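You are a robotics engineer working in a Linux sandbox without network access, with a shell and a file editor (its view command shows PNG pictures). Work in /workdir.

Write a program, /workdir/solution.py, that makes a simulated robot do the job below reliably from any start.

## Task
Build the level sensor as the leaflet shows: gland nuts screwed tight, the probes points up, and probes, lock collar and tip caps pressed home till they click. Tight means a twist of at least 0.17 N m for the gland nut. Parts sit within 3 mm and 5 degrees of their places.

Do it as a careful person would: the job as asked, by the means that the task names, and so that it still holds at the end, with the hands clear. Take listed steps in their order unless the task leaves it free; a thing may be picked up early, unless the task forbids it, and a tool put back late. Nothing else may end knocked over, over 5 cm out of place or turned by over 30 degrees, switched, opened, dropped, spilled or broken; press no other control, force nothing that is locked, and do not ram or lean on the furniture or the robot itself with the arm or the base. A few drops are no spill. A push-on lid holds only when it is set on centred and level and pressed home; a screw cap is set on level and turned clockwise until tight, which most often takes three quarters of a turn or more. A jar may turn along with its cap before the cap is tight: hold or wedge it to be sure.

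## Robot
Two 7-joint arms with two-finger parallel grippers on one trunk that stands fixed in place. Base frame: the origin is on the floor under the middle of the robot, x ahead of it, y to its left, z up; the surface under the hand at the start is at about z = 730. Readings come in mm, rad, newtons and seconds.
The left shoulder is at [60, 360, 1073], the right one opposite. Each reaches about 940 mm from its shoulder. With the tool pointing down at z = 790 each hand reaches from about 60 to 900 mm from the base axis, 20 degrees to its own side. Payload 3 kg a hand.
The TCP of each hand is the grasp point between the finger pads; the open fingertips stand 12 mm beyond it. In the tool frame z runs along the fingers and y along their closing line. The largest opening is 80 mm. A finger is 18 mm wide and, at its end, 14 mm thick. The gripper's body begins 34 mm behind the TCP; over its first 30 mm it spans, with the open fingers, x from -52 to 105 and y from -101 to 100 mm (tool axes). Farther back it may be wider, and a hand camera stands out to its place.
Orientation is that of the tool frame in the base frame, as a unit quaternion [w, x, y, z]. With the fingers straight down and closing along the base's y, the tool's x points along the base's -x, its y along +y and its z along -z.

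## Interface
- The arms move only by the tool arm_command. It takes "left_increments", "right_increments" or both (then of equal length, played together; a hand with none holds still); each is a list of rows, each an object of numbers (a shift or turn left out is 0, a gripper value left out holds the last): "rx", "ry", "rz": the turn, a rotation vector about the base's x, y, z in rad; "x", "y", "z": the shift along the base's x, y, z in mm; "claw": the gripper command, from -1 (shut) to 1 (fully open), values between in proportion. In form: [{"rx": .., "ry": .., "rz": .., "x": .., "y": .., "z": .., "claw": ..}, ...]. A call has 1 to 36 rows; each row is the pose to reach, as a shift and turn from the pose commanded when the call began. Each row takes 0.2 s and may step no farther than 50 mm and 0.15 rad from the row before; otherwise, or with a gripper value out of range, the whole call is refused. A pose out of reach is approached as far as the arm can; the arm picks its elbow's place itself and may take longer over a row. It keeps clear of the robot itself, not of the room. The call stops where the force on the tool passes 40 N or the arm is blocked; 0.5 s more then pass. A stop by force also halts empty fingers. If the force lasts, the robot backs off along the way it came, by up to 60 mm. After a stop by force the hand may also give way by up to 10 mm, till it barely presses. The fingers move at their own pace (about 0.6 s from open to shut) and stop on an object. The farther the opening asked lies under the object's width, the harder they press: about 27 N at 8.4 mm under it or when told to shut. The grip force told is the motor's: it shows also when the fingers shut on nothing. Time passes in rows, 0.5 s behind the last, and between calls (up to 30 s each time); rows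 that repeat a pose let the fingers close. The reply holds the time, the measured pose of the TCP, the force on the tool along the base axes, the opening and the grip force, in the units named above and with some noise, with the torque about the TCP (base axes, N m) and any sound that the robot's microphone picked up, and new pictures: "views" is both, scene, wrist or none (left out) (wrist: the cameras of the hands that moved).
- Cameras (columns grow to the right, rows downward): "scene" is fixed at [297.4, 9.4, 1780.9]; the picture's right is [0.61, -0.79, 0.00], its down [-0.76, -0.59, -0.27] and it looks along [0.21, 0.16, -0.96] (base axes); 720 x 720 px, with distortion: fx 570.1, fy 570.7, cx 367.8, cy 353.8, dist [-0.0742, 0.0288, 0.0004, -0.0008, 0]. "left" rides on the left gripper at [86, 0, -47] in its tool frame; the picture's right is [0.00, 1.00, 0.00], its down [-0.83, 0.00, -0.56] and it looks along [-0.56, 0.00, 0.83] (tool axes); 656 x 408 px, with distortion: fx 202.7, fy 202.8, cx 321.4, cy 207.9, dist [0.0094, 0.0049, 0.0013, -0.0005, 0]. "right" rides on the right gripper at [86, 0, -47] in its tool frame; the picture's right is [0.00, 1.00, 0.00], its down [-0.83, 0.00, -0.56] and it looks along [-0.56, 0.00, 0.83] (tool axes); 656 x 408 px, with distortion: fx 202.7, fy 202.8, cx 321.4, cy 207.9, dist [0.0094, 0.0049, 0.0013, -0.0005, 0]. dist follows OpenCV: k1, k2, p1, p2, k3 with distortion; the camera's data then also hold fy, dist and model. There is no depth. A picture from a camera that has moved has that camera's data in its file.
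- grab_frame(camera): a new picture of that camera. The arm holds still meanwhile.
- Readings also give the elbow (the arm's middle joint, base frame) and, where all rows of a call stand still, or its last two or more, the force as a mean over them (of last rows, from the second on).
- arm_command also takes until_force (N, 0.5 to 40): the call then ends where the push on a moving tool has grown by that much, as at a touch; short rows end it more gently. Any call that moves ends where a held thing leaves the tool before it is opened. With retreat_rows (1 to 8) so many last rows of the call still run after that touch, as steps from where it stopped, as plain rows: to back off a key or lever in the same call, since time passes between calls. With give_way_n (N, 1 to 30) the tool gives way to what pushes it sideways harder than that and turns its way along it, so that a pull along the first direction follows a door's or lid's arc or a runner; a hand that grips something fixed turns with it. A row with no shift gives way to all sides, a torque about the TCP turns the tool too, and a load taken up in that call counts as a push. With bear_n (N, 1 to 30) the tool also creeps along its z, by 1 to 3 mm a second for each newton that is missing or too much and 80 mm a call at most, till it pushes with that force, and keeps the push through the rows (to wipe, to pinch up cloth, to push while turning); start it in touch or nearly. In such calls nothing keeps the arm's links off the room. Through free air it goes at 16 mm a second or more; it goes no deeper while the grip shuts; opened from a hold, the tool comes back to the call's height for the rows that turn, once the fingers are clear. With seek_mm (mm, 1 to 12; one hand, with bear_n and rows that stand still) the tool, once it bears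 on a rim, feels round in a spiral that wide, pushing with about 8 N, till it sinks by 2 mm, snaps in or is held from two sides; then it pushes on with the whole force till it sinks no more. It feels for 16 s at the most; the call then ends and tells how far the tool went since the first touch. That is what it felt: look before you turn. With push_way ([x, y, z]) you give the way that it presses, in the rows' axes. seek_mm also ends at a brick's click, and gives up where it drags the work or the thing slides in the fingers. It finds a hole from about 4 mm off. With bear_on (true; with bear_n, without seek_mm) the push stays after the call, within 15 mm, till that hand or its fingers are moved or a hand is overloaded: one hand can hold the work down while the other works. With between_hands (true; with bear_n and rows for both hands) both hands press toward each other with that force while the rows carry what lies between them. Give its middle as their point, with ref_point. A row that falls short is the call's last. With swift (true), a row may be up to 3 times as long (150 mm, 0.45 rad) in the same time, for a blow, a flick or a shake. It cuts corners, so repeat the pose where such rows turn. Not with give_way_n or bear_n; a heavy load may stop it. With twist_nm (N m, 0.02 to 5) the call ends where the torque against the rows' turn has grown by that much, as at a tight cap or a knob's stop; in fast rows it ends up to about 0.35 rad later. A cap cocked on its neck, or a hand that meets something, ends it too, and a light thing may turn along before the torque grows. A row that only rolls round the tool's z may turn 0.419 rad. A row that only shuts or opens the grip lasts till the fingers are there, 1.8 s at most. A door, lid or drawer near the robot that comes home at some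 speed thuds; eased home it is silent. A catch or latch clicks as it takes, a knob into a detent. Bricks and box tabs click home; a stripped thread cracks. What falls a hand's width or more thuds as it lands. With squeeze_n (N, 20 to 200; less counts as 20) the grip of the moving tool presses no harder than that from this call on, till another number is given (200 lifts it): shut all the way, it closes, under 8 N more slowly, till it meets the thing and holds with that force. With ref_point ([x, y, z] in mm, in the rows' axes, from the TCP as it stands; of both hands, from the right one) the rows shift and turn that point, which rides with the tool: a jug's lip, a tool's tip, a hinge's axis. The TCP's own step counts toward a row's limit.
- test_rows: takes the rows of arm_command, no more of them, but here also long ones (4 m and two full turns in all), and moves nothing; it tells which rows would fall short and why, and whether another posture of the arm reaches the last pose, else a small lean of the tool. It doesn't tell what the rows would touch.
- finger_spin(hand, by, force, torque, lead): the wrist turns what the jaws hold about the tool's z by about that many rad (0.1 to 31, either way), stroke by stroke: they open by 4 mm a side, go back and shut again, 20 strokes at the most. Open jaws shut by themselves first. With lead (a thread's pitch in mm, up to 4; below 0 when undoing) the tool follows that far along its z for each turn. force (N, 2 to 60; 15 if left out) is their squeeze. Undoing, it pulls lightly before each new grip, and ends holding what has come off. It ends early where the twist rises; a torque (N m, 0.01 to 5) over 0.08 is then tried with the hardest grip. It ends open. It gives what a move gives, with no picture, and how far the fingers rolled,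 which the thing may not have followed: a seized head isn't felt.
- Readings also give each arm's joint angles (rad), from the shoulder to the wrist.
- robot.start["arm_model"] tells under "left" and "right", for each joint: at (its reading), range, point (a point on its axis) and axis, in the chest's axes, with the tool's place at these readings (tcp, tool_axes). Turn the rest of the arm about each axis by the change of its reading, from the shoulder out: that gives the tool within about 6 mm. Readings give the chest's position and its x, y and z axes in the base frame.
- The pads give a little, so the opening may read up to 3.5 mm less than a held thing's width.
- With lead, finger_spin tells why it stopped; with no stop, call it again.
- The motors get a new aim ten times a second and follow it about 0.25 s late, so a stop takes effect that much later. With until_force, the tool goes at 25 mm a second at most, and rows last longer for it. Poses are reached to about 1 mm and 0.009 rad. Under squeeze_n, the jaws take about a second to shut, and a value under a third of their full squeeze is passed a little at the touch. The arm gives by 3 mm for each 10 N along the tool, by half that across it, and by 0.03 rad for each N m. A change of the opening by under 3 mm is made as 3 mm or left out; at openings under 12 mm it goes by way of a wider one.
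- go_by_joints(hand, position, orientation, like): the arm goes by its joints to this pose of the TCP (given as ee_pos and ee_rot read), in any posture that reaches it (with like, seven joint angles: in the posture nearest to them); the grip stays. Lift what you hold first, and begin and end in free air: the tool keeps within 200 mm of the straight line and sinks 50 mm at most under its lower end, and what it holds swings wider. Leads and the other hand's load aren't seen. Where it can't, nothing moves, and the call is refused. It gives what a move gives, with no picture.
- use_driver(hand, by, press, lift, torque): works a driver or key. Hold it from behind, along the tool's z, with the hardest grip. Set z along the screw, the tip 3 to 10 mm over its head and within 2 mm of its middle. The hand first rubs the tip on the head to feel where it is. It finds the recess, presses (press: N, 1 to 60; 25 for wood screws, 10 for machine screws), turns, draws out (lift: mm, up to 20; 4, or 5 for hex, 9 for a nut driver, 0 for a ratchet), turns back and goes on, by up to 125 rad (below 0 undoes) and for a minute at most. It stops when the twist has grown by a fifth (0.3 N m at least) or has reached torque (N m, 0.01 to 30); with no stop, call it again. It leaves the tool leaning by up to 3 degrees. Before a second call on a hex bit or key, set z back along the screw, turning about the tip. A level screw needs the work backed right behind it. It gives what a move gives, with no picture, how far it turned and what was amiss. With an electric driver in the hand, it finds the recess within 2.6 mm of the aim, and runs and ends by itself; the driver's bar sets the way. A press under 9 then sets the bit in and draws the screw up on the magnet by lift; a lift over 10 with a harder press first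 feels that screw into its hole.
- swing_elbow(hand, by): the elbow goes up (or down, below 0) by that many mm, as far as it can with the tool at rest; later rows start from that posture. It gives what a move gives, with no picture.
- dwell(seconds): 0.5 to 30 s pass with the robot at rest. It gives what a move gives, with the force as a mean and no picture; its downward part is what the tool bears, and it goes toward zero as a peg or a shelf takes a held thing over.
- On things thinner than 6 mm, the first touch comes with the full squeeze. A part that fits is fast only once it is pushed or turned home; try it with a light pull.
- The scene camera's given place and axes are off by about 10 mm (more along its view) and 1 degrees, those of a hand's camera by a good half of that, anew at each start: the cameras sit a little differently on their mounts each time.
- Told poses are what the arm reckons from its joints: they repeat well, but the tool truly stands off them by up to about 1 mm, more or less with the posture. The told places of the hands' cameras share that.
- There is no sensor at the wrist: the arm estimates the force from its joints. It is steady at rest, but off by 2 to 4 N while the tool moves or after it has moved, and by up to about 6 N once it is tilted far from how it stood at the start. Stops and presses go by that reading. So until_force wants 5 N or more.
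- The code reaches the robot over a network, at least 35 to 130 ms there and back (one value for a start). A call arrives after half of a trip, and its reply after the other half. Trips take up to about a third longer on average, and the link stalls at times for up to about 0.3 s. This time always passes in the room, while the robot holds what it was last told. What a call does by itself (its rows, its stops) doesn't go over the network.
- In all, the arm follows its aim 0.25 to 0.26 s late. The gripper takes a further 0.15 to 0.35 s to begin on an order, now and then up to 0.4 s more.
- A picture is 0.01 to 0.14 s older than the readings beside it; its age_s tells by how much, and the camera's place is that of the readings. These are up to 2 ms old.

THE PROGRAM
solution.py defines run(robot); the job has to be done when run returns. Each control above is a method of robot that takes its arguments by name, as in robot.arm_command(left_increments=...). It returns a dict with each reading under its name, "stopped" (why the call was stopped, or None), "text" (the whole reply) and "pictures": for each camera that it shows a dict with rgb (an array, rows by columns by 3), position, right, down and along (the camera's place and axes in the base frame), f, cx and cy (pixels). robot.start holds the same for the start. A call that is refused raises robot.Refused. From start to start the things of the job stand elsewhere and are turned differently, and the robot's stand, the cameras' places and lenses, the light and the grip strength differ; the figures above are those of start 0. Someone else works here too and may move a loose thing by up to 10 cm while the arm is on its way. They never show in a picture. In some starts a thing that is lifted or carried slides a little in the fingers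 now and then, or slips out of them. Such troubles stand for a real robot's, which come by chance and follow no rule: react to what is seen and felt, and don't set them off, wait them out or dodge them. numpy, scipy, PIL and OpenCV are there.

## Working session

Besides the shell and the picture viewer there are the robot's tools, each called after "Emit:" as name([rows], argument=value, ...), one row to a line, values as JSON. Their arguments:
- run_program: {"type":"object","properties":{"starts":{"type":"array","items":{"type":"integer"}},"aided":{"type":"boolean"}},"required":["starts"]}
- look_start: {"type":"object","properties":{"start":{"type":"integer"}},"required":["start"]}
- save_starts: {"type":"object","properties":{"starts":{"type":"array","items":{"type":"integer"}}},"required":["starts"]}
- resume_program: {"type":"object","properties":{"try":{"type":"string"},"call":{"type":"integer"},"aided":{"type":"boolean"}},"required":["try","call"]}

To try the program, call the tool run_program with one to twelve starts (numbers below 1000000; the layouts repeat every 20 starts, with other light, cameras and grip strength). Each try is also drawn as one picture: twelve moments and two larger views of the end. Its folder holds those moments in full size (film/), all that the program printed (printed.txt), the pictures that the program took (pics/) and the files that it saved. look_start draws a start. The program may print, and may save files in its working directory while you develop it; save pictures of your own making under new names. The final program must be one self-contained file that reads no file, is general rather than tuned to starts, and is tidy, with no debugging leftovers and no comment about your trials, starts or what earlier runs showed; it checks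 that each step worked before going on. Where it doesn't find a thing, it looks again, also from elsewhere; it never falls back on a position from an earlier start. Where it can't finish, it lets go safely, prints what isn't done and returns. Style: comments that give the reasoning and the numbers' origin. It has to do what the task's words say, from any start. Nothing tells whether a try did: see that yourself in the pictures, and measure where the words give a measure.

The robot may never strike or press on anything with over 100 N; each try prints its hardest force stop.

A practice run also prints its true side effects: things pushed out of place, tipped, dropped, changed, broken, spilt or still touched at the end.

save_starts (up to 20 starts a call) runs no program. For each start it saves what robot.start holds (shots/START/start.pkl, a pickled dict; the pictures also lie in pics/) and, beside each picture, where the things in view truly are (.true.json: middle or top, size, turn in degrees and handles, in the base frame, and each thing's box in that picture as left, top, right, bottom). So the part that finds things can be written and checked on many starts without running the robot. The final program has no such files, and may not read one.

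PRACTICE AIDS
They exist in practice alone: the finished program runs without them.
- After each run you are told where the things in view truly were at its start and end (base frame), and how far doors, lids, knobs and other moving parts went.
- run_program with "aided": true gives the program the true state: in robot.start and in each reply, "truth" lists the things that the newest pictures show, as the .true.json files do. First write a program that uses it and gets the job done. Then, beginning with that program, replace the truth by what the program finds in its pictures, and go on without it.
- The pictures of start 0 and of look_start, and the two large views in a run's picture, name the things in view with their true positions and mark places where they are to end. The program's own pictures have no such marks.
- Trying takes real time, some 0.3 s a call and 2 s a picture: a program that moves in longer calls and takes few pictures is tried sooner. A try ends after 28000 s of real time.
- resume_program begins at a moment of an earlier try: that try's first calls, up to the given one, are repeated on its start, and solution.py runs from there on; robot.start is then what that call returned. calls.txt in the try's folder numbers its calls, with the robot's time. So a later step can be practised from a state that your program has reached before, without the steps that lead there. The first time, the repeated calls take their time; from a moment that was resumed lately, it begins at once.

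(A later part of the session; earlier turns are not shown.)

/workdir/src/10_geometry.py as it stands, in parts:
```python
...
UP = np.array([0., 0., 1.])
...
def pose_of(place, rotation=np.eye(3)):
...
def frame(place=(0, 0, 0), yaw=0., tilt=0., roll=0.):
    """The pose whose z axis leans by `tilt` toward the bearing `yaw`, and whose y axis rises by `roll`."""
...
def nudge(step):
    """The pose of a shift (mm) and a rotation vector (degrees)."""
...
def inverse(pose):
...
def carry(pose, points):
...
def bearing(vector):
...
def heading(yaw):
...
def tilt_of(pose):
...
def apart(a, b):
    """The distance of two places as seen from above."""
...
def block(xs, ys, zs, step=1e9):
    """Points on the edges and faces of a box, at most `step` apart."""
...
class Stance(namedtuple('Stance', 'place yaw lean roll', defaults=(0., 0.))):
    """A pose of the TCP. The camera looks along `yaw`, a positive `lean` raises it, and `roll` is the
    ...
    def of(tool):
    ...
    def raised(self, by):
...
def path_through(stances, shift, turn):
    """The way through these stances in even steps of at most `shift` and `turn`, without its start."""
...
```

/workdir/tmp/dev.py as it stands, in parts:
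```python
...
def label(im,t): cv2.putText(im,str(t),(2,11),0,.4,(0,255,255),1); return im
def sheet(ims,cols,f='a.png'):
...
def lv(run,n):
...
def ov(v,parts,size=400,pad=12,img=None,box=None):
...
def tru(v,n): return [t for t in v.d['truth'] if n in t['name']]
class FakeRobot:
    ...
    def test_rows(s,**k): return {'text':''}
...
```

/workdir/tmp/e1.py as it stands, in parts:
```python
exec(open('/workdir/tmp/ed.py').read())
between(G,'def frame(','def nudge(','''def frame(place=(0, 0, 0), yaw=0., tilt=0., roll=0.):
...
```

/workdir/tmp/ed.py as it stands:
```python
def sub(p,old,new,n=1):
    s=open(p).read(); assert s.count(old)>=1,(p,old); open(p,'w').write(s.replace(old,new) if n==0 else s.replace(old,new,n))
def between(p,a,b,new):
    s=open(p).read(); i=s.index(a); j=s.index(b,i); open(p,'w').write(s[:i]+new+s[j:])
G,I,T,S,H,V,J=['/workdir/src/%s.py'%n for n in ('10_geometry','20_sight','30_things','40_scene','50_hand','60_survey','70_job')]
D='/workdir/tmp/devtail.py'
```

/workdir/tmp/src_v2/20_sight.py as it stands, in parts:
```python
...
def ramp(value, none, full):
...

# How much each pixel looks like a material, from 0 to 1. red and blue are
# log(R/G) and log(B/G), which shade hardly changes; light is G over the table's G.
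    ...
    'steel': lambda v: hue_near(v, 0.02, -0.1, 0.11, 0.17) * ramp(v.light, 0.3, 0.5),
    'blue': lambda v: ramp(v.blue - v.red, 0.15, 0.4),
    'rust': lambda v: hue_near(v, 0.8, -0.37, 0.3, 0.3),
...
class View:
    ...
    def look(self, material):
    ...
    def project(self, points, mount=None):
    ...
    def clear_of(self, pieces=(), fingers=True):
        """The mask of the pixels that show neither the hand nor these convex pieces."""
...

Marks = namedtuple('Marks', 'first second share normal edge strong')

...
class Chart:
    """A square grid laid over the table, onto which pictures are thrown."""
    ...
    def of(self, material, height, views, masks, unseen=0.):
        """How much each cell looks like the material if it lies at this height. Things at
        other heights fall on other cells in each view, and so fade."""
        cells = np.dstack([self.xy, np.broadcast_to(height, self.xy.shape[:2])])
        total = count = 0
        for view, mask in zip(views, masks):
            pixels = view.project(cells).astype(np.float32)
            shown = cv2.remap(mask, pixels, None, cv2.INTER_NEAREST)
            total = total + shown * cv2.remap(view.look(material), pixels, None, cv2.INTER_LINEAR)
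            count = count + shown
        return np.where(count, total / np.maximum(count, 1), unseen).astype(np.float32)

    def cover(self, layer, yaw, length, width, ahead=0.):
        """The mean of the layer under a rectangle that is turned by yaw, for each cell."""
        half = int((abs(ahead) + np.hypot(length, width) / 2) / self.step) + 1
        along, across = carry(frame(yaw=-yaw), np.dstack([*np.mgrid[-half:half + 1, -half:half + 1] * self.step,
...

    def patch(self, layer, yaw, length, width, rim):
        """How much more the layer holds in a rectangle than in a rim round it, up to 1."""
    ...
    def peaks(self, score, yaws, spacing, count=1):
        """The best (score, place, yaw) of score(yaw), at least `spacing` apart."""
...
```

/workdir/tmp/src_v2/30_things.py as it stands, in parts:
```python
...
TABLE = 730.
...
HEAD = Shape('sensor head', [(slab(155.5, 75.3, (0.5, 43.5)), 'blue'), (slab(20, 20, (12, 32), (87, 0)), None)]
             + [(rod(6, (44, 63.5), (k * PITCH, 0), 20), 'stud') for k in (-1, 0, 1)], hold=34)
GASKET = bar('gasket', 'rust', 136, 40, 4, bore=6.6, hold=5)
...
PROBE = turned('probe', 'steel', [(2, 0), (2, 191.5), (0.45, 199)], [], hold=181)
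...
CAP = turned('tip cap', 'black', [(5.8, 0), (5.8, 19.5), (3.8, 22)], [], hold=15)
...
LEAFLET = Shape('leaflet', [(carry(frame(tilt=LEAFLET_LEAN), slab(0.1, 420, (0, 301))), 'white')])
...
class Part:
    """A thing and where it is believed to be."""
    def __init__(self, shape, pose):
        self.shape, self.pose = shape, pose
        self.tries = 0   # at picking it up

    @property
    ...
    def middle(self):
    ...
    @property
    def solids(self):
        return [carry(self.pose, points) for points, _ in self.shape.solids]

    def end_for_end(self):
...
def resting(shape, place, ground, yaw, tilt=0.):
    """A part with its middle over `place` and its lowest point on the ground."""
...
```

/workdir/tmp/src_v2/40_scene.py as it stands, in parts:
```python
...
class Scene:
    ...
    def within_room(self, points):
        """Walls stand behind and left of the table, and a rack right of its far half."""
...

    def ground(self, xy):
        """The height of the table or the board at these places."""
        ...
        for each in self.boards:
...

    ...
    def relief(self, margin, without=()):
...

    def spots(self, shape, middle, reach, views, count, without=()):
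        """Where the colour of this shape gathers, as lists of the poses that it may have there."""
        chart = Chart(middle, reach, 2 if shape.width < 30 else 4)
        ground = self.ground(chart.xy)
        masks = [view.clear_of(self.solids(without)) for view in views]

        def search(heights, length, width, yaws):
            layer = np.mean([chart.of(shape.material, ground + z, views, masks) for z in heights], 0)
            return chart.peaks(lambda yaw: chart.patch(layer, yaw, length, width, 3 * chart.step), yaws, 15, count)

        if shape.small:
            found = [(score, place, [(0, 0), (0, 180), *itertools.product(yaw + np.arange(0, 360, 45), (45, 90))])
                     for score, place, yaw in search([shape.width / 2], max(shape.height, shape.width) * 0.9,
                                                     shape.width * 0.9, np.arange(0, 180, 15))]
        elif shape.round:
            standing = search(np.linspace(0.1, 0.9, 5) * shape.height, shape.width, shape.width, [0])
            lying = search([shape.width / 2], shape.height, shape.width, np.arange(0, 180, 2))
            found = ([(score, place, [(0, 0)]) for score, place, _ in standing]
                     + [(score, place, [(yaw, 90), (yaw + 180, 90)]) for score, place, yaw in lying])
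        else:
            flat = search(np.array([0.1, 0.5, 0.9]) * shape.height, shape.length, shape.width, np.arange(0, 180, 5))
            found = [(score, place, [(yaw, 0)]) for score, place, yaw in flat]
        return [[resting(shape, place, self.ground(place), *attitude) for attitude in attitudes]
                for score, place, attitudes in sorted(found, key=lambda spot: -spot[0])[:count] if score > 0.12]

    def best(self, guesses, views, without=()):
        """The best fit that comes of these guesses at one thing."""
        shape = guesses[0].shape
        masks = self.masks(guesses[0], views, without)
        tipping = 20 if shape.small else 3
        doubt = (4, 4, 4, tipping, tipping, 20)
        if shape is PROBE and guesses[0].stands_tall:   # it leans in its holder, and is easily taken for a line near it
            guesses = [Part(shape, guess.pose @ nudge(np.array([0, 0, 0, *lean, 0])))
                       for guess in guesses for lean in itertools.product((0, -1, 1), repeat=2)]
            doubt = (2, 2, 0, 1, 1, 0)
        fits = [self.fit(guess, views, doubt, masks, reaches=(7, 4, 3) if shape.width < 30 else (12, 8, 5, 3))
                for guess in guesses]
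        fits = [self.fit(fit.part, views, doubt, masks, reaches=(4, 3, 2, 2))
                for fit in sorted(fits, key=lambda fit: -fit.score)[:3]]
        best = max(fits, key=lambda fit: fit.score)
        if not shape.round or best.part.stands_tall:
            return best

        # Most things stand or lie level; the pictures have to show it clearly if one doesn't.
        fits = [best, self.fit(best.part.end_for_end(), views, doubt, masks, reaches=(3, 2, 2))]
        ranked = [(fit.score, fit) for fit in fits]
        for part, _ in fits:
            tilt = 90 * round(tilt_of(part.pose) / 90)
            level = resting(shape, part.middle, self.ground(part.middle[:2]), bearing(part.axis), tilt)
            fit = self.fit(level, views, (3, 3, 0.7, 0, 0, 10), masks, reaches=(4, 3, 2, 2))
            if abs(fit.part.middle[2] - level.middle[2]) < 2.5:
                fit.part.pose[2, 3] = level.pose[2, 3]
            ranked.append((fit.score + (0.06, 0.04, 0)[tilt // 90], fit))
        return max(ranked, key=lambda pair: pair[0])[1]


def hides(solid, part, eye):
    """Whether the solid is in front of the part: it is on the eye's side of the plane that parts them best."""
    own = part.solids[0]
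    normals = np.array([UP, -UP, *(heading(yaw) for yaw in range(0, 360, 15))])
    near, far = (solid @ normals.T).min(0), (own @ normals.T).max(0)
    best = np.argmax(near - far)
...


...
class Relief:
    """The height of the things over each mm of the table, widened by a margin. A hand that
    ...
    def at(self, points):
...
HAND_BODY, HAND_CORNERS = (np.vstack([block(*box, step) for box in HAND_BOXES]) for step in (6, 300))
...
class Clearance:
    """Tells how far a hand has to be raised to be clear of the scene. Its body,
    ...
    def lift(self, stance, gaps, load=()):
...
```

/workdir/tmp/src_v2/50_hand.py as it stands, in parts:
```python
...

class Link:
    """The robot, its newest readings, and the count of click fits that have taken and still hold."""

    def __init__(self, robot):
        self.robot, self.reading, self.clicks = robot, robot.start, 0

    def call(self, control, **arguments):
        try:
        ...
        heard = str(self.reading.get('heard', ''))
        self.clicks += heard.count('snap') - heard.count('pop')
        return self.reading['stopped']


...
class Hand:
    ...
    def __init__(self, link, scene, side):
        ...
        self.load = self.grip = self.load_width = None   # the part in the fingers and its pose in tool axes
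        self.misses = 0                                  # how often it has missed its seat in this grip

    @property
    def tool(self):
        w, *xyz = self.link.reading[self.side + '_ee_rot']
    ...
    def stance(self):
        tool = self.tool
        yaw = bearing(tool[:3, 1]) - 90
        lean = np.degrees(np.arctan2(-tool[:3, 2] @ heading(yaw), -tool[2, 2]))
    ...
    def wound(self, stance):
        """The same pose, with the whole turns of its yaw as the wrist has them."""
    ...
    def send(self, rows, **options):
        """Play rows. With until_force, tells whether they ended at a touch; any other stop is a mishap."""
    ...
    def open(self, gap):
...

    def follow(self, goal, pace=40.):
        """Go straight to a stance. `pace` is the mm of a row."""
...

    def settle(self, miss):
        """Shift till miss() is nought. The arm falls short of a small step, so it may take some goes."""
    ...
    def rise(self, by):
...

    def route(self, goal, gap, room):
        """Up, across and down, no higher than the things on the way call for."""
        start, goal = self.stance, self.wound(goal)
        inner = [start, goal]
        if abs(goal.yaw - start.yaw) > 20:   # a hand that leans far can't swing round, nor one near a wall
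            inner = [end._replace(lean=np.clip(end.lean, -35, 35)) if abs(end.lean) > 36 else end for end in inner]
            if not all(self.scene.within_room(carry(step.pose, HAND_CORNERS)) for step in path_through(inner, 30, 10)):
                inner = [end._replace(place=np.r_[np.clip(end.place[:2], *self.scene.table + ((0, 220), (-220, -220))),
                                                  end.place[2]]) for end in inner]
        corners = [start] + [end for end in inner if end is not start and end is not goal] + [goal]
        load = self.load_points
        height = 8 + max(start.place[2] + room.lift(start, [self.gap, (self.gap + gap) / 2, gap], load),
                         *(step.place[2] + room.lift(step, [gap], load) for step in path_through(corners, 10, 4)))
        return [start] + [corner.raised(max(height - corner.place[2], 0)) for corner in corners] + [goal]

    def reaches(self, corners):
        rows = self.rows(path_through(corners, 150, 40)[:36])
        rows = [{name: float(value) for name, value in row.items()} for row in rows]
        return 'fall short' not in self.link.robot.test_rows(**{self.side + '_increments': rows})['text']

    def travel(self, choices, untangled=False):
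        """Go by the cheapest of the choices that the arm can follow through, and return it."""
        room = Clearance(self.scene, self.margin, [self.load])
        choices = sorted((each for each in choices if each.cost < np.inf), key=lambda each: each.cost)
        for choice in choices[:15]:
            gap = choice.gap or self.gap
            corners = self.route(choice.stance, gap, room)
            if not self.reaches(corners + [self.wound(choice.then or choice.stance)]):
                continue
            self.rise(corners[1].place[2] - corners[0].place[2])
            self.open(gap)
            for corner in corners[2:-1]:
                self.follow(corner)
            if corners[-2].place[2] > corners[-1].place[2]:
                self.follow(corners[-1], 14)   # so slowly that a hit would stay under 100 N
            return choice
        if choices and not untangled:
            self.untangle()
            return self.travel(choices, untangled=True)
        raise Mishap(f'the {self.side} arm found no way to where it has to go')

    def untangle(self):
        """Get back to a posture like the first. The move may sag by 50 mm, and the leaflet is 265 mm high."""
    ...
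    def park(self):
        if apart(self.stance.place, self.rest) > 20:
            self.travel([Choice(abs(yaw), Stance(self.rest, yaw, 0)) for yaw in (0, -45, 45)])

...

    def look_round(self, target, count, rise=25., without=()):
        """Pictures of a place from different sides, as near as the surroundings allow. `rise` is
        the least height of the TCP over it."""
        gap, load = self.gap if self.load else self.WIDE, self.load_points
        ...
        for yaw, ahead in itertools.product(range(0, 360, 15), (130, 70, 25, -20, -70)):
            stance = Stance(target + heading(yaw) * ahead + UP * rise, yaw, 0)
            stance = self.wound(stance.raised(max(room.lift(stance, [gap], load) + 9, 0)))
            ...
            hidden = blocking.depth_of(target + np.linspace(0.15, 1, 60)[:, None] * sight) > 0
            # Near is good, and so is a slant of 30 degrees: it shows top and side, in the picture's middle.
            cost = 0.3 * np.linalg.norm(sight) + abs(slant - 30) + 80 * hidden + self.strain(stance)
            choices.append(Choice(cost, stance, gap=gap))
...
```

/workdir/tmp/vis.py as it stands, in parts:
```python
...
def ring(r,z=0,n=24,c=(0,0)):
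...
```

View /workdir/tmp/a.png

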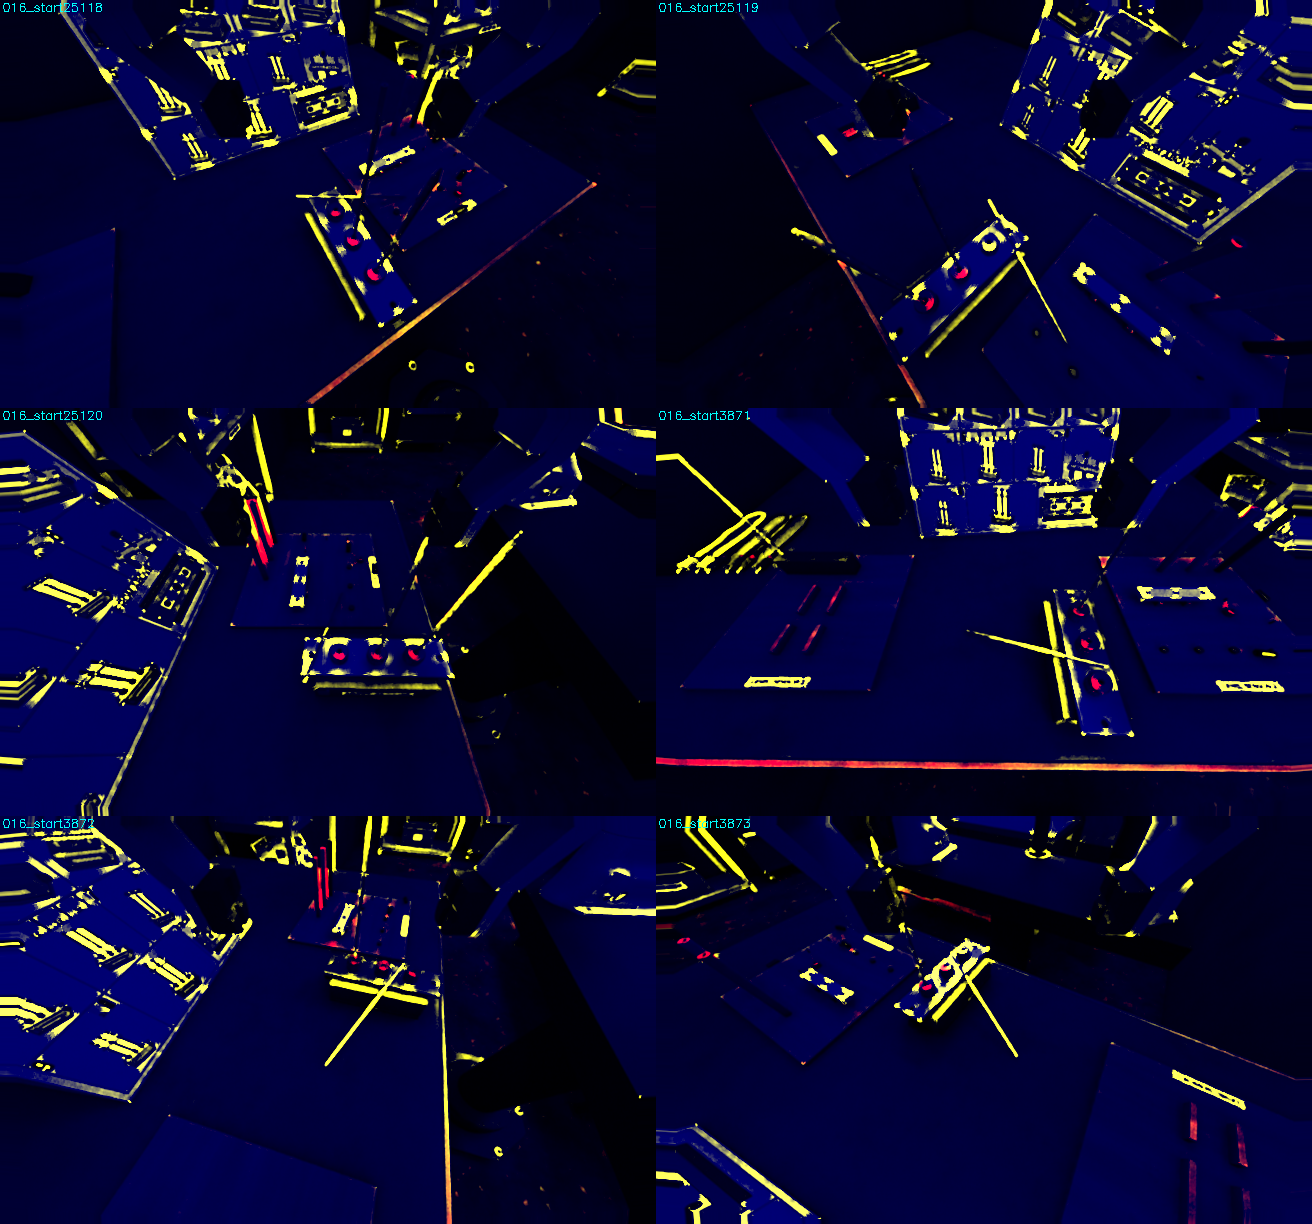

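```bash
cd /workdir; cat > tmp/e2.py <<'E'
exec(open('/workdir/tmp/ed.py').read())
sub(I,'''# How much each pixel looks like a material''','''def glint(view):
    """Thin light lines: a probe that has fallen mirrors the ceiling. Table and wood are alike in this mix."""
    pale = cv2.GaussianBlur(view.rgb[..., ::2].min(2), (0, 0), 0.6)
    return ramp(cv2.morphologyEx(pale, cv2.MORPH_TOPHAT, cv2.getStructuringElement(cv2.MORPH_ELLIPSE, (11, 11))), 6, 30)


# How much each pixel looks like a material''')
sub(I,'''    'blue': lambda v''','''    'glint': glint,
    'blue': lambda v''')
sub(I,'''Marks = namedtuple(''','''def likeness(material, points, views, masks, unseen=0.):
    """How much the points, a grid or a list of rows of them, look like the material in the views that show
    them. A thing that is nearer or farther falls on other points in each view, and so fades."""
    total = count = 0
    for view, mask in zip(views, masks):
        pixels = view.project(points).astype(np.float32)
        shown = cv2.remap(mask, pixels, None, cv2.INTER_NEAREST)
        total = total + shown * cv2.remap(view.look(material), pixels, None, cv2.INTER_LINEAR)
        count = count + shown
    return np.where(count, total / np.maximum(count, 1 + (len(views) > 2)), unseen).astype(np.float32)


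Marks = namedtuple(''')
between(I,'''        """How much each cell looks like the material if''','    def cover(','''        """How much each cell looks like the material if it lies at this height."""
        return likeness(material, np.dstack([self.xy, np.broadcast_to(height, self.xy.shape[:2])]), views, masks, unseen)

''')
between(S,'    def ground(','    def solids(','''    def ground(self, without=()):
        """The relief of all that is broad enough for a part to rest on."""
        broad = [thing for thing in self.boards + self.parts
                 if not thing.shape.round and thing.shape is not LEAFLET and thing not in without]
        return Relief([thing.solids[0] for thing in broad], 0.5)

    def on_table(self, points):
        return ((points[..., :2] > self.table[0] + 8) & (points[..., :2] < self.table[1])).all(-1)

''')
between(S,'    def spots(','    def best(','''    def spots(self, shape, middle, reach, views, count, without=()):
        """Where the colour of this shape gathers, as lists of the poses that it may have there."""
        alike = [part.solids[0] for part in self.parts
                 if part not in without and (part.shape.material == shape.material or part.shape is LEAFLET)]
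        if shape is CAP:
            alike += [solid for plank in self.boards for solid, (_, material) in zip(plank.solids, plank.shape.solids)
                      if material == 'black']
        masks, ground = [view.clear_of(alike) for view in views], self.ground(without)
        if not shape.small and shape is not HEAD:
            return [[part] for part in self.hunt(shape, middle, reach, views, masks, ground, count)]

        chart = Chart(middle, reach, 2 if shape.small else 4)
        heights = [shape.width / 2] if shape.small else np.array([0.1, 0.5, 0.9]) * shape.height
        layer = np.mean([chart.of(shape.material, ground.at(chart.xy) + z, views, masks) for z in heights], 0)
        sides = np.array([shape.size, shape.width]) * (0.9 if shape.small else 1)
        found = chart.peaks(lambda yaw: chart.patch(layer, yaw, *sides, 3 * chart.step),
                            np.arange(0, 180, 15 if shape.small else 5), 15, count)
        return [[resting(shape, place, ground.at(place), *attitude) for attitude in
                 ([(0, 0), (0, 180), *itertools.product(yaw + np.arange(0, 360, 45), (45, 90))]
                  if shape.small else [(yaw, 0)])]
                for score, place, yaw in found if score > 0.12]

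    def hunt(self, shape, middle, reach, views, masks, ground, count):
        """A long thing may lean any way. Lay it through pairs of points that have its colour, and
        let the best of these trials climb to where the colour is on its body and not round it."""
        material, chance = 'glint' if shape is PROBE else shape.material, np.random.default_rng(0)
        rim = np.array([shape.size / 2 + 6, shape.width / 2 + 4, 0])
        body = block((0.48 * -shape.size, 0.48 * shape.size), np.array([-0.3, 0.3]) * shape.width, (0, 0), 9)
        halo = block(*np.c_[-rim, rim], 9)
        halo = halo[(np.abs(halo[:, :2]) > rim[:2] - 0.1).any(1)]

        def colour(points):
            possible = (points[..., 2] > ground.at(points) - 2) & self.on_table(points)
            return np.where(possible, likeness(material, points, views, masks), -0.3)

        def merit(places, turns):
            on, around = (places[:, None] + np.einsum('nij,mj->nmi', turns.as_matrix(), each) for each in (body, halo))
            return colour(on).mean(1) - likeness(material, around, views, masks).mean(1)

        points = chance.uniform((-reach, -reach, 0), (reach, reach, 1), (1000, 1000, 3)) + (*middle[:2], 0)
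        points[..., 2] = TABLE + 220 * points[..., 2] ** 2   # most things lie low
        points = points.reshape(-1, 3)[np.argsort(-colour(points).ravel())[:1200]]
        first, second = points[chance.integers(len(points), size=(2, 20000))]
        x, y, z = (second - first).T
        turns = Rotation.from_euler('ZYX', np.c_[np.arctan2(y, x), -np.arctan2(z, np.hypot(x, y)),
                                                 chance.normal(0, 0.5, len(x))])
        places = (first + second) / 2
        order = np.argsort(-merit(places, turns))
        order = order[np.sort(np.unique(np.round(places[order] / 25), axis=0, return_index=True)[1])[:30]]
        places, turns = places[order], turns[order]
        for scale in np.geomspace(1, 0.15, 12):
            steps = scale * chance.normal(0, (25, 1 + shape.width / 8, 4, 0.5, 0.06, 0.06), (len(order), 60, 6))
            steps *= chance.random(steps.shape) < 0.5
            steps[:, 0], parents = 0, np.repeat(np.arange(len(order)), 60)
            shifts, twists = np.split(steps.reshape(-1, 6), 2, axis=1)
            places, turns = places[parents] + turns[parents].apply(shifts), turns[parents] * Rotation.from_rotvec(twists)
            merits = merit(places, turns)
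            order = merits.reshape(-1, 60).argmax(1) + 60 * np.arange(len(order))
            places, turns, merits = places[order], turns[order], merits[order]

        found = []
        for index in np.argsort(-merits):
            pose = pose_of(places[index], turns[int(index)].as_matrix())
            pose = pose @ frame(tilt=90) if shape.round else pose @ frame(roll=180 * (pose[2, 2] < 0))
            part = Part(shape, pose @ frame((0, 0, -shape.height / 2)))
            if merits[index] > 0.15 and all(np.linalg.norm(part.middle - other.middle) > 25 for other in found):
                found.append(part)
        return found[:count]

''')
between(S,'    def best(','def hides(','''    def best(self, guesses, views, without=()):
        """The best fit that comes of these guesses at one thing."""
        shape = guesses[0].shape
        masks = self.masks(guesses[0], views, without)
        tipping = 20 if shape.small else 6
        doubt = (4, 4, 4, tipping, tipping, 20)
        if shape is PROBE and guesses[0].stands_tall:   # it leans in its holder, and is easily taken for a line near it
            guesses = [Part(shape, guess.pose @ nudge(np.array([0, 0, 0, *lean, 0])))
                       for guess in guesses for lean in itertools.product((0, -1, 1), repeat=2)]
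            doubt = (2, 2, 0, 1, 1, 0)
        fits = [self.fit(guess, views, doubt, masks, reaches=(7, 4, 3) if shape.width < 30 else (12, 8, 5, 3))
                for guess in guesses]
        fits = [self.fit(fit.part, views, doubt, masks, reaches=(4, 3, 2, 2))
                for fit in sorted(fits, key=lambda fit: -fit.score)[:3]]
        best = max(fits, key=lambda fit: fit.score)
        if not shape.round or best.part.stands_tall:
            return best

        # Most things stand or lie level; the pictures have to show it clearly if one doesn't.
        fits = [best, self.fit(best.part.end_for_end(), views, doubt, masks, reaches=(3, 2, 2))]
        ranked, ground = [(fit.score, fit) for fit in fits], self.ground(without)
        for part, _ in fits:
            tilt = 90 * round(tilt_of(part.pose) / 90)
            level = resting(shape, part.middle, ground.at(part.middle), bearing(part.axis), tilt)
            fit = self.fit(level, views, (3, 3, 0.7, 0, 0, 10), masks, reaches=(4, 3, 2, 2))
            if abs(fit.part.middle[2] - level.middle[2]) < 2.5:
                fit.part.pose[2, 3] = level.pose[2, 3]
            ranked.append((fit.score + (0.06, 0.04, 0)[tilt // 90], fit))
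        return max(ranked, key=lambda pair: pair[0])[1]


''')
sub(S,'''    normals = np.array([UP, -UP, *(heading(yaw) for yaw in range(0, 360, 15))])
''','''    ring = np.array([heading(yaw) for yaw in range(0, 360, 15)])
    normals = np.vstack([UP, -UP, ring, (ring if part.shape.round else ring[:, ::-1]) @ part.pose[:3, :3].T])
''')
E
python tmp/e2.py; cat > tmp/t23.py <<'E'
exec(open('/workdir/tmp/dev.py').read())
ims=[]
for run,ns,shape,near,front in (('016_start25',(118,119,120),PROBE,(560,134),405),('016_start38',(71,72,73),PROBE,(562,231),410),('016_start23',(41,42,43),GASKET,(470,78),360),('016_start23',(44,45,46),GASKET,(470,78),360),('016_start24',(56,57,58),GASKET,(461,45),355),('016_start24',(59,60,61),GASKET,(461,45),355)):
    vs=[lv(run,n) for n in ns]; sc=vs[0].scene; sc.table=np.array([[front,-400],[1195,890.]])
    t=time.time(); sp=sc.spots(shape,np.array(near),160+shape.size/2,vs,3); t=time.time()-t
    print(run,'%.1fs'%t,[(x['centre'],x['yaw'],x['tilt']) for x in tru(vs[0],shape.name) if x['tilt']>3])
    fs=[sc.best(g,vs) for g in sp]
    for g,f in zip(sp,fs): print('   ',g[0].middle,'%.2f'%f.score,f.part.middle,'%.0f'%tilt_of(f.part.pose))
    if fs: ims+=[ov(v,[max(fs,key=lambda f:f.score).part],260) for v in vs]
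sheet(ims,6)
E
python tmp/t23.py
```

```text
016_start25 1.0s [([572.0, 89.0, 775.0], -171.0, 111)]
    [ 671.43 -127.81  926.11] 0.40 [ 670.12 -126.55  925.4 ] 84
    [655.44 -72.92 940.13] 0.29 [654.84 -74.65 939.93] 77
    [573.96 118.93 813.29] 0.38 [572.06 117.56 812.07] 27
016_start38 0.8s [([527.0, 192.0, 766.0], -60.0, 70)]
    [526.77 190.4  768.09] 0.87 [527.02 190.76 767.2 ] 70
    [513.98 152.76 773.79] 0.32 [513.87 155.78 775.5 ] 90
    [536.88 211.52 758.71] 0.79 [536.05 209.88 759.65] 110
016_start23 0.9s [([472.0, 130.0, 786.0], -18.0, 31)]
    [472.19 131.8  783.37] 0.86 [471.66 130.52 786.3 ] 31
    [508.74 120.32 821.63] 0.17 [508.28 119.09 820.56] 53
    [535.26 114.37 786.13] 0.05 [532.   116.46 785.76] 57
016_start23 0.9s [([472.0, 130.0, 786.0], -18.0, 31)]
    [472.56 130.03 785.24] 0.87 [471.91 130.34 786.  ] 31
    [493.95 131.42 800.87] 0.87 [471.91 130.34 786.01] 31
    [513.58 136.98 828.46] 0.15 [512.1  134.07 822.33] 43
016_start24 1.0s [([479.0, 61.0, 750.0], -8.0, 104)]
    [484.33  20.95 803.06] 0.20 [478.4   39.85 781.18] 91
    [535.34  46.28 794.12] 0.07 [538.39  60.67 789.57] 93
    [503.36  -8.13 839.84] 0.03 [502.95  -5.08 835.31] 63
016_start24 0.9s [([479.0, 61.0, 750.0], -8.0, 104)]
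    [505.51  78.21 926.03] 0.01 [507.03  81.79 927.48] 84
    [ 591.88 -160.44  858.34] 0.03 [ 603.42 -183.56  859.93] 88
    [439.2   99.08 870.46] 0.02 [445.   105.47 863.92] 80
```

View /workdir/tmp/a.png

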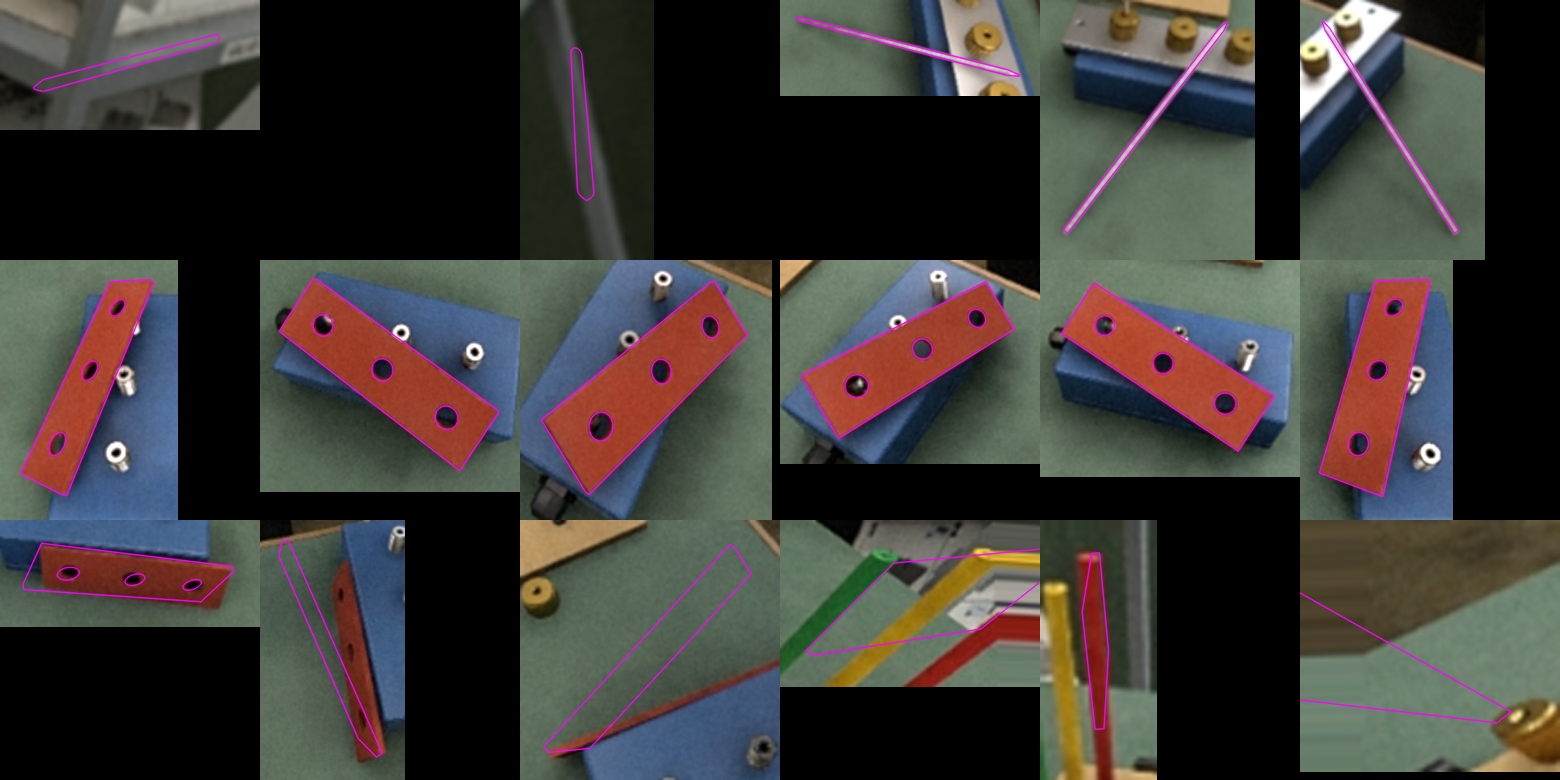

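```bash
cd /workdir; cat > tmp/e3.py <<'E'
exec(open('/workdir/tmp/ed.py').read())
sub(S,'''            return colour(on).mean(1) - likeness(material, around, views, masks).mean(1)
''','''            afloat = (on[..., 2] - props.at(on)).min(1) - shape.width / 2
            return colour(on).mean(1) - likeness(material, around, views, masks).mean(1) - ramp(afloat, 2, 60)
''')
sub(S,'''        halo = halo[(np.abs(halo[:, :2]) > rim[:2] - 0.1).any(1)]
''','''        halo, props = halo[(np.abs(halo[:, :2]) > rim[:2] - 0.1).any(1)], self.relief(3, without)
        ground = self.ground(without)
''')
sub(S,'masks, ground, count)]','masks, count, without)]')
sub(S,'def hunt(self, shape, middle, reach, views, masks, ground, count):','def hunt(self, shape, middle, reach, views, masks, count, without):')
sub(S,'''        points[..., 2] = TABLE + 220 * points[..., 2] ** 2   # most things lie low''','''        points[..., 2] = ground.at(points) + 0.5 * shape.size * points[..., 2] ** 2   # most of a thing lies low''')
sub(S,'chance.normal(0, 0.5, len(x))','chance.uniform(-1.6, 1.6, len(x))')
E
python tmp/e3.py;python tmp/t23.py
```

```text
016_start25 1.0s [([572.0, 89.0, 775.0], -171.0, 111)]
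    [574.33 119.37 812.66] 0.35 [575.37 121.16 806.96] 38
    [630.76 -47.31 760.87] 0.16 [632.65 -52.78 762.  ] 90
    [601.3  -22.09 802.87] 0.09 [608.96 -26.15 741.  ] 90
016_start38 0.9s [([527.0, 192.0, 766.0], -60.0, 70)]
    [526.66 190.7  768.19] 0.87 [527.02 190.74 767.18] 70
    [514.07 152.99 774.32] 0.31 [513.75 155.82 775.5 ] 90
    [539.82 152.27 773.4 ] 0.33 [541.22 155.73 775.5 ] 90
016_start23 1.0s [([472.0, 130.0, 786.0], -18.0, 31)]
    [472.   132.16 782.64] 0.90 [471.79 130.42 786.17] 30
    [461.65 135.26 805.72] 0.90 [471.81 130.41 786.13] 30
    [505.15 122.64 809.51] 0.13 [502.71 120.59 803.45] 40
016_start23 1.0s [([472.0, 130.0, 786.0], -18.0, 31)]
    [472.54 130.04 785.44] 0.87 [471.91 130.34 786.01] 31
    [498.76 130.13 807.71] 0.20 [497.33 133.04 808.32] 26
    [456.13 160.29 820.76] 0.06 [460.3  153.5  810.33] 58
016_start24 1.0s [([479.0, 61.0, 750.0], -8.0, 104)]
    [535.32  41.92 793.22] 0.15 [531.67  38.69 775.74] 96
    [484.51  67.39 741.64] 0.80 [478.52  60.39 751.34] 107
    [517.54  64.38 742.53] 0.10 [515.3   67.97 734.1 ] 2
016_start24 0.9s [([479.0, 61.0, 750.0], -8.0, 104)]
    [459.86  85.18 829.3 ] 0.04 [449.73  80.64 810.09] 74
    [544.19  74.65 788.3 ] 0.02 [555.56  77.01 790.52] 56
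    [449.26  78.12 799.5 ] 0.05 [460.46  84.12 827.07] 75
```

View /workdir/tmp/a.png

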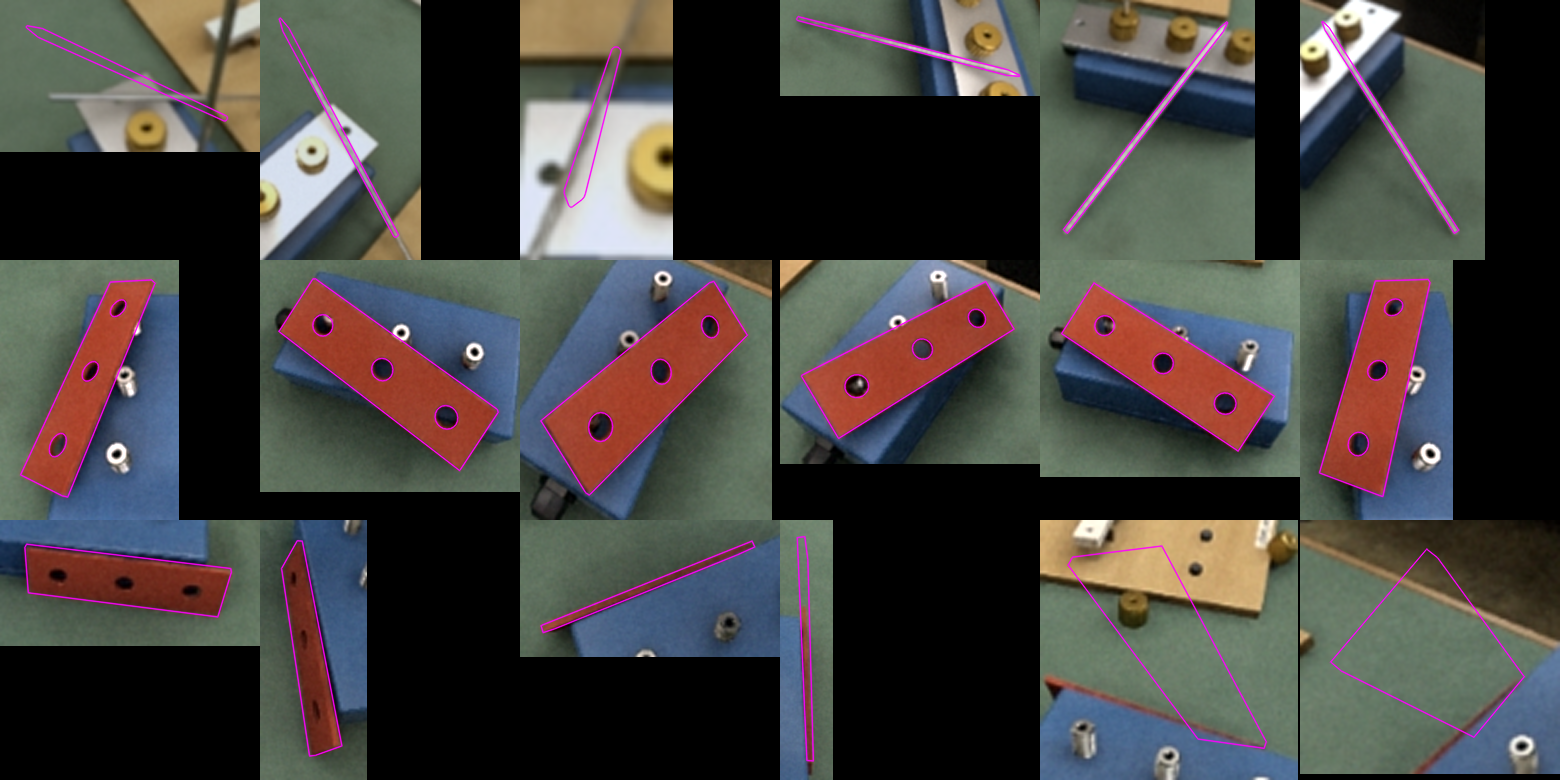

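```bash
cd /workdir; cat > tmp/t24.py <<'E'
exec(open('/workdir/tmp/dev.py').read())
def thin(view):
    best=0
    for yaw in range(0,180,15):
        along=heading(yaw)[:2]; k=np.zeros((15,15),np.float32)
        cv2.line(k,*[tuple(np.round((7+s*5*along)*16).astype(int)) for s in (-1,1)],1,1,cv2.LINE_8,4)
        on=cv2.filter2D(view.rgb,-1,k/k.sum())
        left,right=(cv2.warpAffine(on,np.c_[np.eye(2),s*4*along[::-1]*(1,-1)],on.shape[1::-1],borderMode=cv2.BORDER_REPLICATE) for s in (-1,1))
        best=np.maximum(best,np.maximum(np.minimum(on-left,on-right),0.6*np.minimum(left-on,right-on)).max(2))
    return ramp(best,5,22)
if __name__=='__main__':
  ims=[]
  for run,n in (('016_start25',118),('016_start25',119),('016_start25',120),('016_start38',71)):
    v=lv(run,n); t=time.time(); th=thin(v); print(time.time()-t)
    ims.append(label(np.ascontiguousarray(np.dstack([th*255,th*255,v.rgb[...,1]*.5]).astype(np.uint8)[::-1,::-1]),run+str(n)))
  sheet(ims,2)
E
python tmp/t24.py
```

```text
0.38575267791748047
0.3827097415924072
0.3782320022583008
0.3815133571624756
```

View /workdir/tmp/a.png

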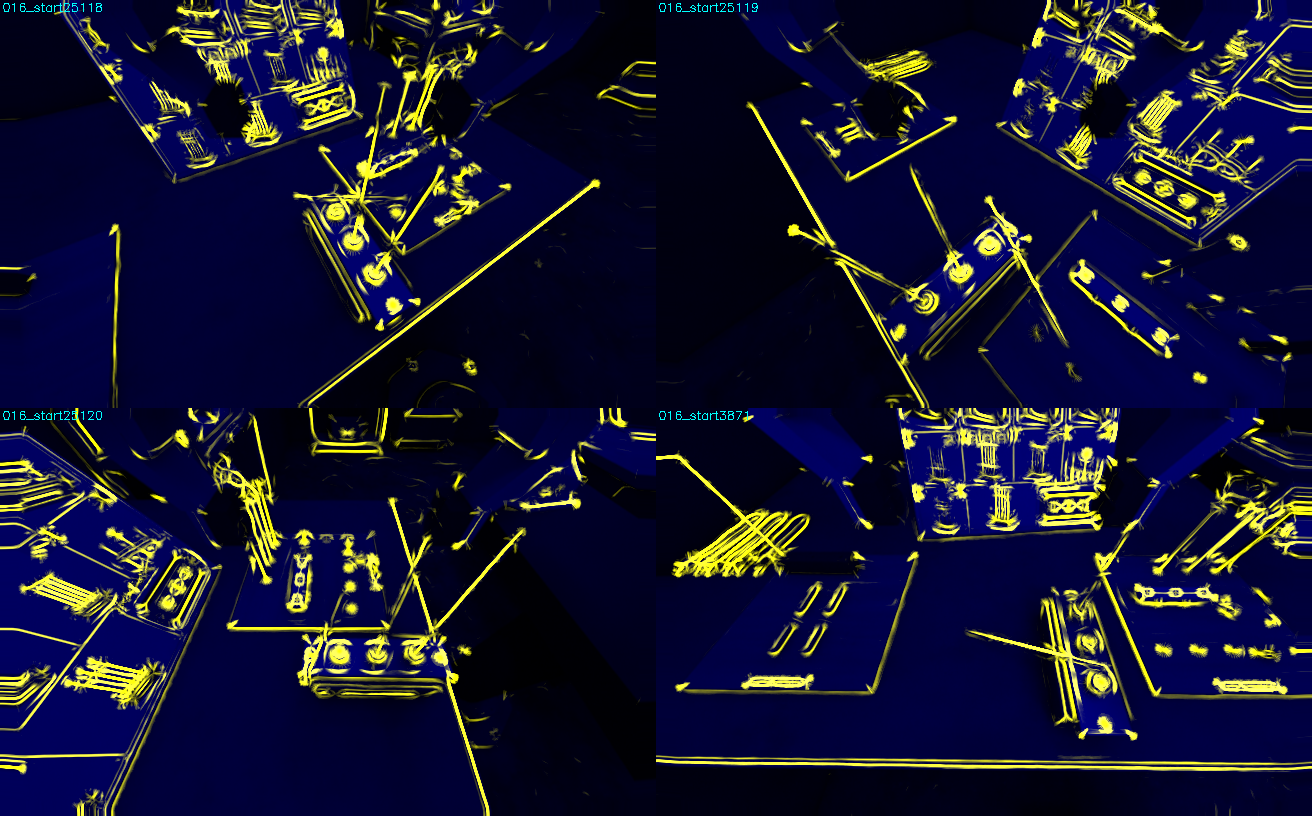

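```bash
cd /workdir; cat > tmp/e4.py <<'E'
exec(open('/workdir/tmp/ed.py').read())
sub(S,'''        alike = [part.solids[0] for part in self.parts
                 if part not in without and (part.shape.material == shape.material or part.shape is LEAFLET)]
''','''        alike = [part.solids[0] for part in self.parts if part not in without and part.shape in (shape, LEAFLET)]
''')
sub(T,'''        self.tries = 0   # at picking it up
''','''        self.tries = []   # the hands that have gone to pick it up
''')
sub(H,'''class Link:
    """The robot, its newest readings, and the count of click fits that have taken and still hold."""

    def __init__(self, robot):
        self.robot, self.reading, self.clicks = robot, robot.start, 0
''','''class NoWay(Mishap):
    """None of the ways to do something is clear and in reach."""


class Link:
    """The robot, its newest readings, and how often a click fit was heard to take or to come loose."""

    def __init__(self, robot):
        self.robot, self.reading, self.snaps, self.pops = robot, robot.start, 0, 0
''')
sub(H,"        self.clicks += heard.count('snap') - heard.count('pop')\n","        self.snaps, self.pops = self.snaps + heard.count('snap'), self.pops + heard.count('pop')\n")
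between(H,"        tool = self.tool\n        yaw = bearing(tool[:3, 1]) - 90","    @property\n    def load_points","        return self.wound(Stance.of(self.tool))\n\n")
sub(H,"        self.misses = 0                                  # how often it has missed its seat in this grip\n",
"        self.misses = 0                                  # how often it has missed its seat in this grip\n")
between(H,"    def follow(","    def settle(",'''    def follow(self, *stances, pace=40.):
        """Go through these stances, `pace` mm to a row; tells whether the arm got there."""
        path = path_through([self.stance, *map(self.wound, stances)], pace, 7)
        for first in range(0, len(path), 35):
            stretch = path[first:first + 35]
            rows = self.rows(stretch)
            self.send(rows + rows[-1:])
            short = inverse(self.tool) @ stretch[-1].pose
            if np.linalg.norm(short[:3, 3]) > 8 or Rotation.from_matrix(short[:3, :3]).magnitude() > 0.06:
                return False
        return True

''')
between(H,"    def route(","    def untangle(",'''    def route(self, goal, gap, room):
        """The way across from over the start to over the goal, no higher than the things on it call for.
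        A load is kept low, so that it hasn't far to fall, but over any small part that may have strayed."""
        start, goal = self.stance, self.wound(goal)
        inner = [start, goal]
        if abs(goal.yaw - start.yaw) > 20:   # a hand that leans far can't swing round, nor one near a wall
            inner = [end._replace(lean=np.clip(end.lean, -35, 35)) for end in inner]
            if not all(self.scene.within_room(carry(step.pose, HAND_CORNERS)) for step in path_through(inner, 30, 10)):
                inner = [end._replace(place=np.r_[np.clip(end.place[:2], *self.scene.table + ((0, 220), (-220, -220))),
                                                  end.place[2]]) for end in inner]
        steps, load = [start] + path_through([step.raised(-step.place[2]) for step in (start, *inner, goal)], 12, 4), self.load_points
        needs = np.array([step.place[2] + room.lift(step, [gap], load) + 8 for step in steps])
        needs[0] = start.place[2] + max(room.lift(start, [self.gap, (self.gap + gap) / 2, gap], load) + 8, 0)
        if self.load:
            floor = [TABLE + 32 + step.place[2] - carry(step.pose, load)[:, 2].min() for step in steps]
            needs[-1] = max(needs[-1], goal.place[2])
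            away = np.maximum(np.abs(np.subtract.outer(*[np.arange(len(steps))] * 2)) - 2, 0)
            heights = (np.maximum(needs, floor) - 18 * away).max(1)
        else:
            needs[0] = start.place[2] + room.lift(start, [self.gap, (self.gap + gap) / 2, gap]) + 8
            heights = np.linspace(*np.maximum([start.place[2], goal.place[2]], needs.max()), len(steps))
        return [step.raised(height - step.place[2]) for step, height in zip(steps, heights)]

    def reaches(self, way, ends):
        path = [way[0], *path_through(way, 90, 20)[-33:], *map(self.wound, ends)]
        rows = [{name: float(value) for name, value in row.items()} for row in self.rows(path)]
        return 'fall short' not in self.link.robot.test_rows(**{self.side + '_increments': rows})['text']

    def travel(self, choices, untangled=False):
        """Go by the cheapest of the choices that the arm can follow through, and return it."""
        room, failed = Clearance(self.scene, self.margin, [self.load]), []
        for choice in sorted((each for each in choices if each.cost < np.inf), key=lambda each: each.cost):
            goal, gap = choice.stance, choice.gap or self.gap
            if len(failed) > 20 or any(np.abs(goal.pose - other.pose)[:3, :3].max() < 0.1
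                                       and apart(goal.place, other.place) < 30 for other in failed):
                continue
            way = self.route(goal, gap, room)
            if self.reaches(way, [goal, choice.then or goal]):
                self.rise(way[0].place[2] - self.stance.place[2])
                self.open(gap)
                # The way down is so slow that a hit would stay under 100 N.
                if self.follow(*way[1:], pace=25 if self.load else 40) and (
                        way[-1].place[2] < goal.place[2] + 0.5 or self.follow(goal, pace=14)):
                    self.raise_elbow()
                    return choice
            failed.append(goal)
        if failed and not untangled:
            self.untangle()
            return self.travel(choices, untangled=True)
        raise NoWay(f'the {self.side} arm found no way to where it has to go')

    def raise_elbow(self):
        """Left to itself the elbow drifts sideways, where the wall and the tall parts are."""
        aside = heading(bearing(carry(self.tool, (0, 0, -207)) - self.shoulder) + 90)
        if abs((self.link.reading[self.side + '_elbow'] - self.shoulder) @ aside) > 160:
            self.link.call('swing_elbow', hand=self.side, by=250)

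''')
sub(H,'''    def look_round(self, target, count, rise=25., without=()):
        """Pictures of a place from different sides, as near as the surroundings allow. `rise` is
        the least height of the TCP over it."""''','''    def look_round(self, target, count, rise=25., without=(), best_slant=30.):
        """Pictures of a place from different sides, as near as the surroundings allow. `rise` is the
        least height of the TCP over it. A slant of 30 degrees shows top and side, in the picture's middle."""''')
sub(H,'''            # Near is good, and so is a slant of 30 degrees: it shows top and side, in the picture's middle.
''','')
sub(H,'abs(slant - 30)','abs(slant - best_slant)')
sub(H,"Stance(self.rest, yaw, 0)","Stance(self.rest, yaw)")
sub(H,"UP * rise, yaw, 0)","UP * rise, yaw)")
E
python tmp/e4.py; grep -n "def route" -A26 src/50_hand.py | cut -c1-60 | head -3
```

```text
173:    def route(self, goal, gap, room):
174-        """The way across from over the start to over th
175-        A load is kept low, so that it hasn't far to fal
```

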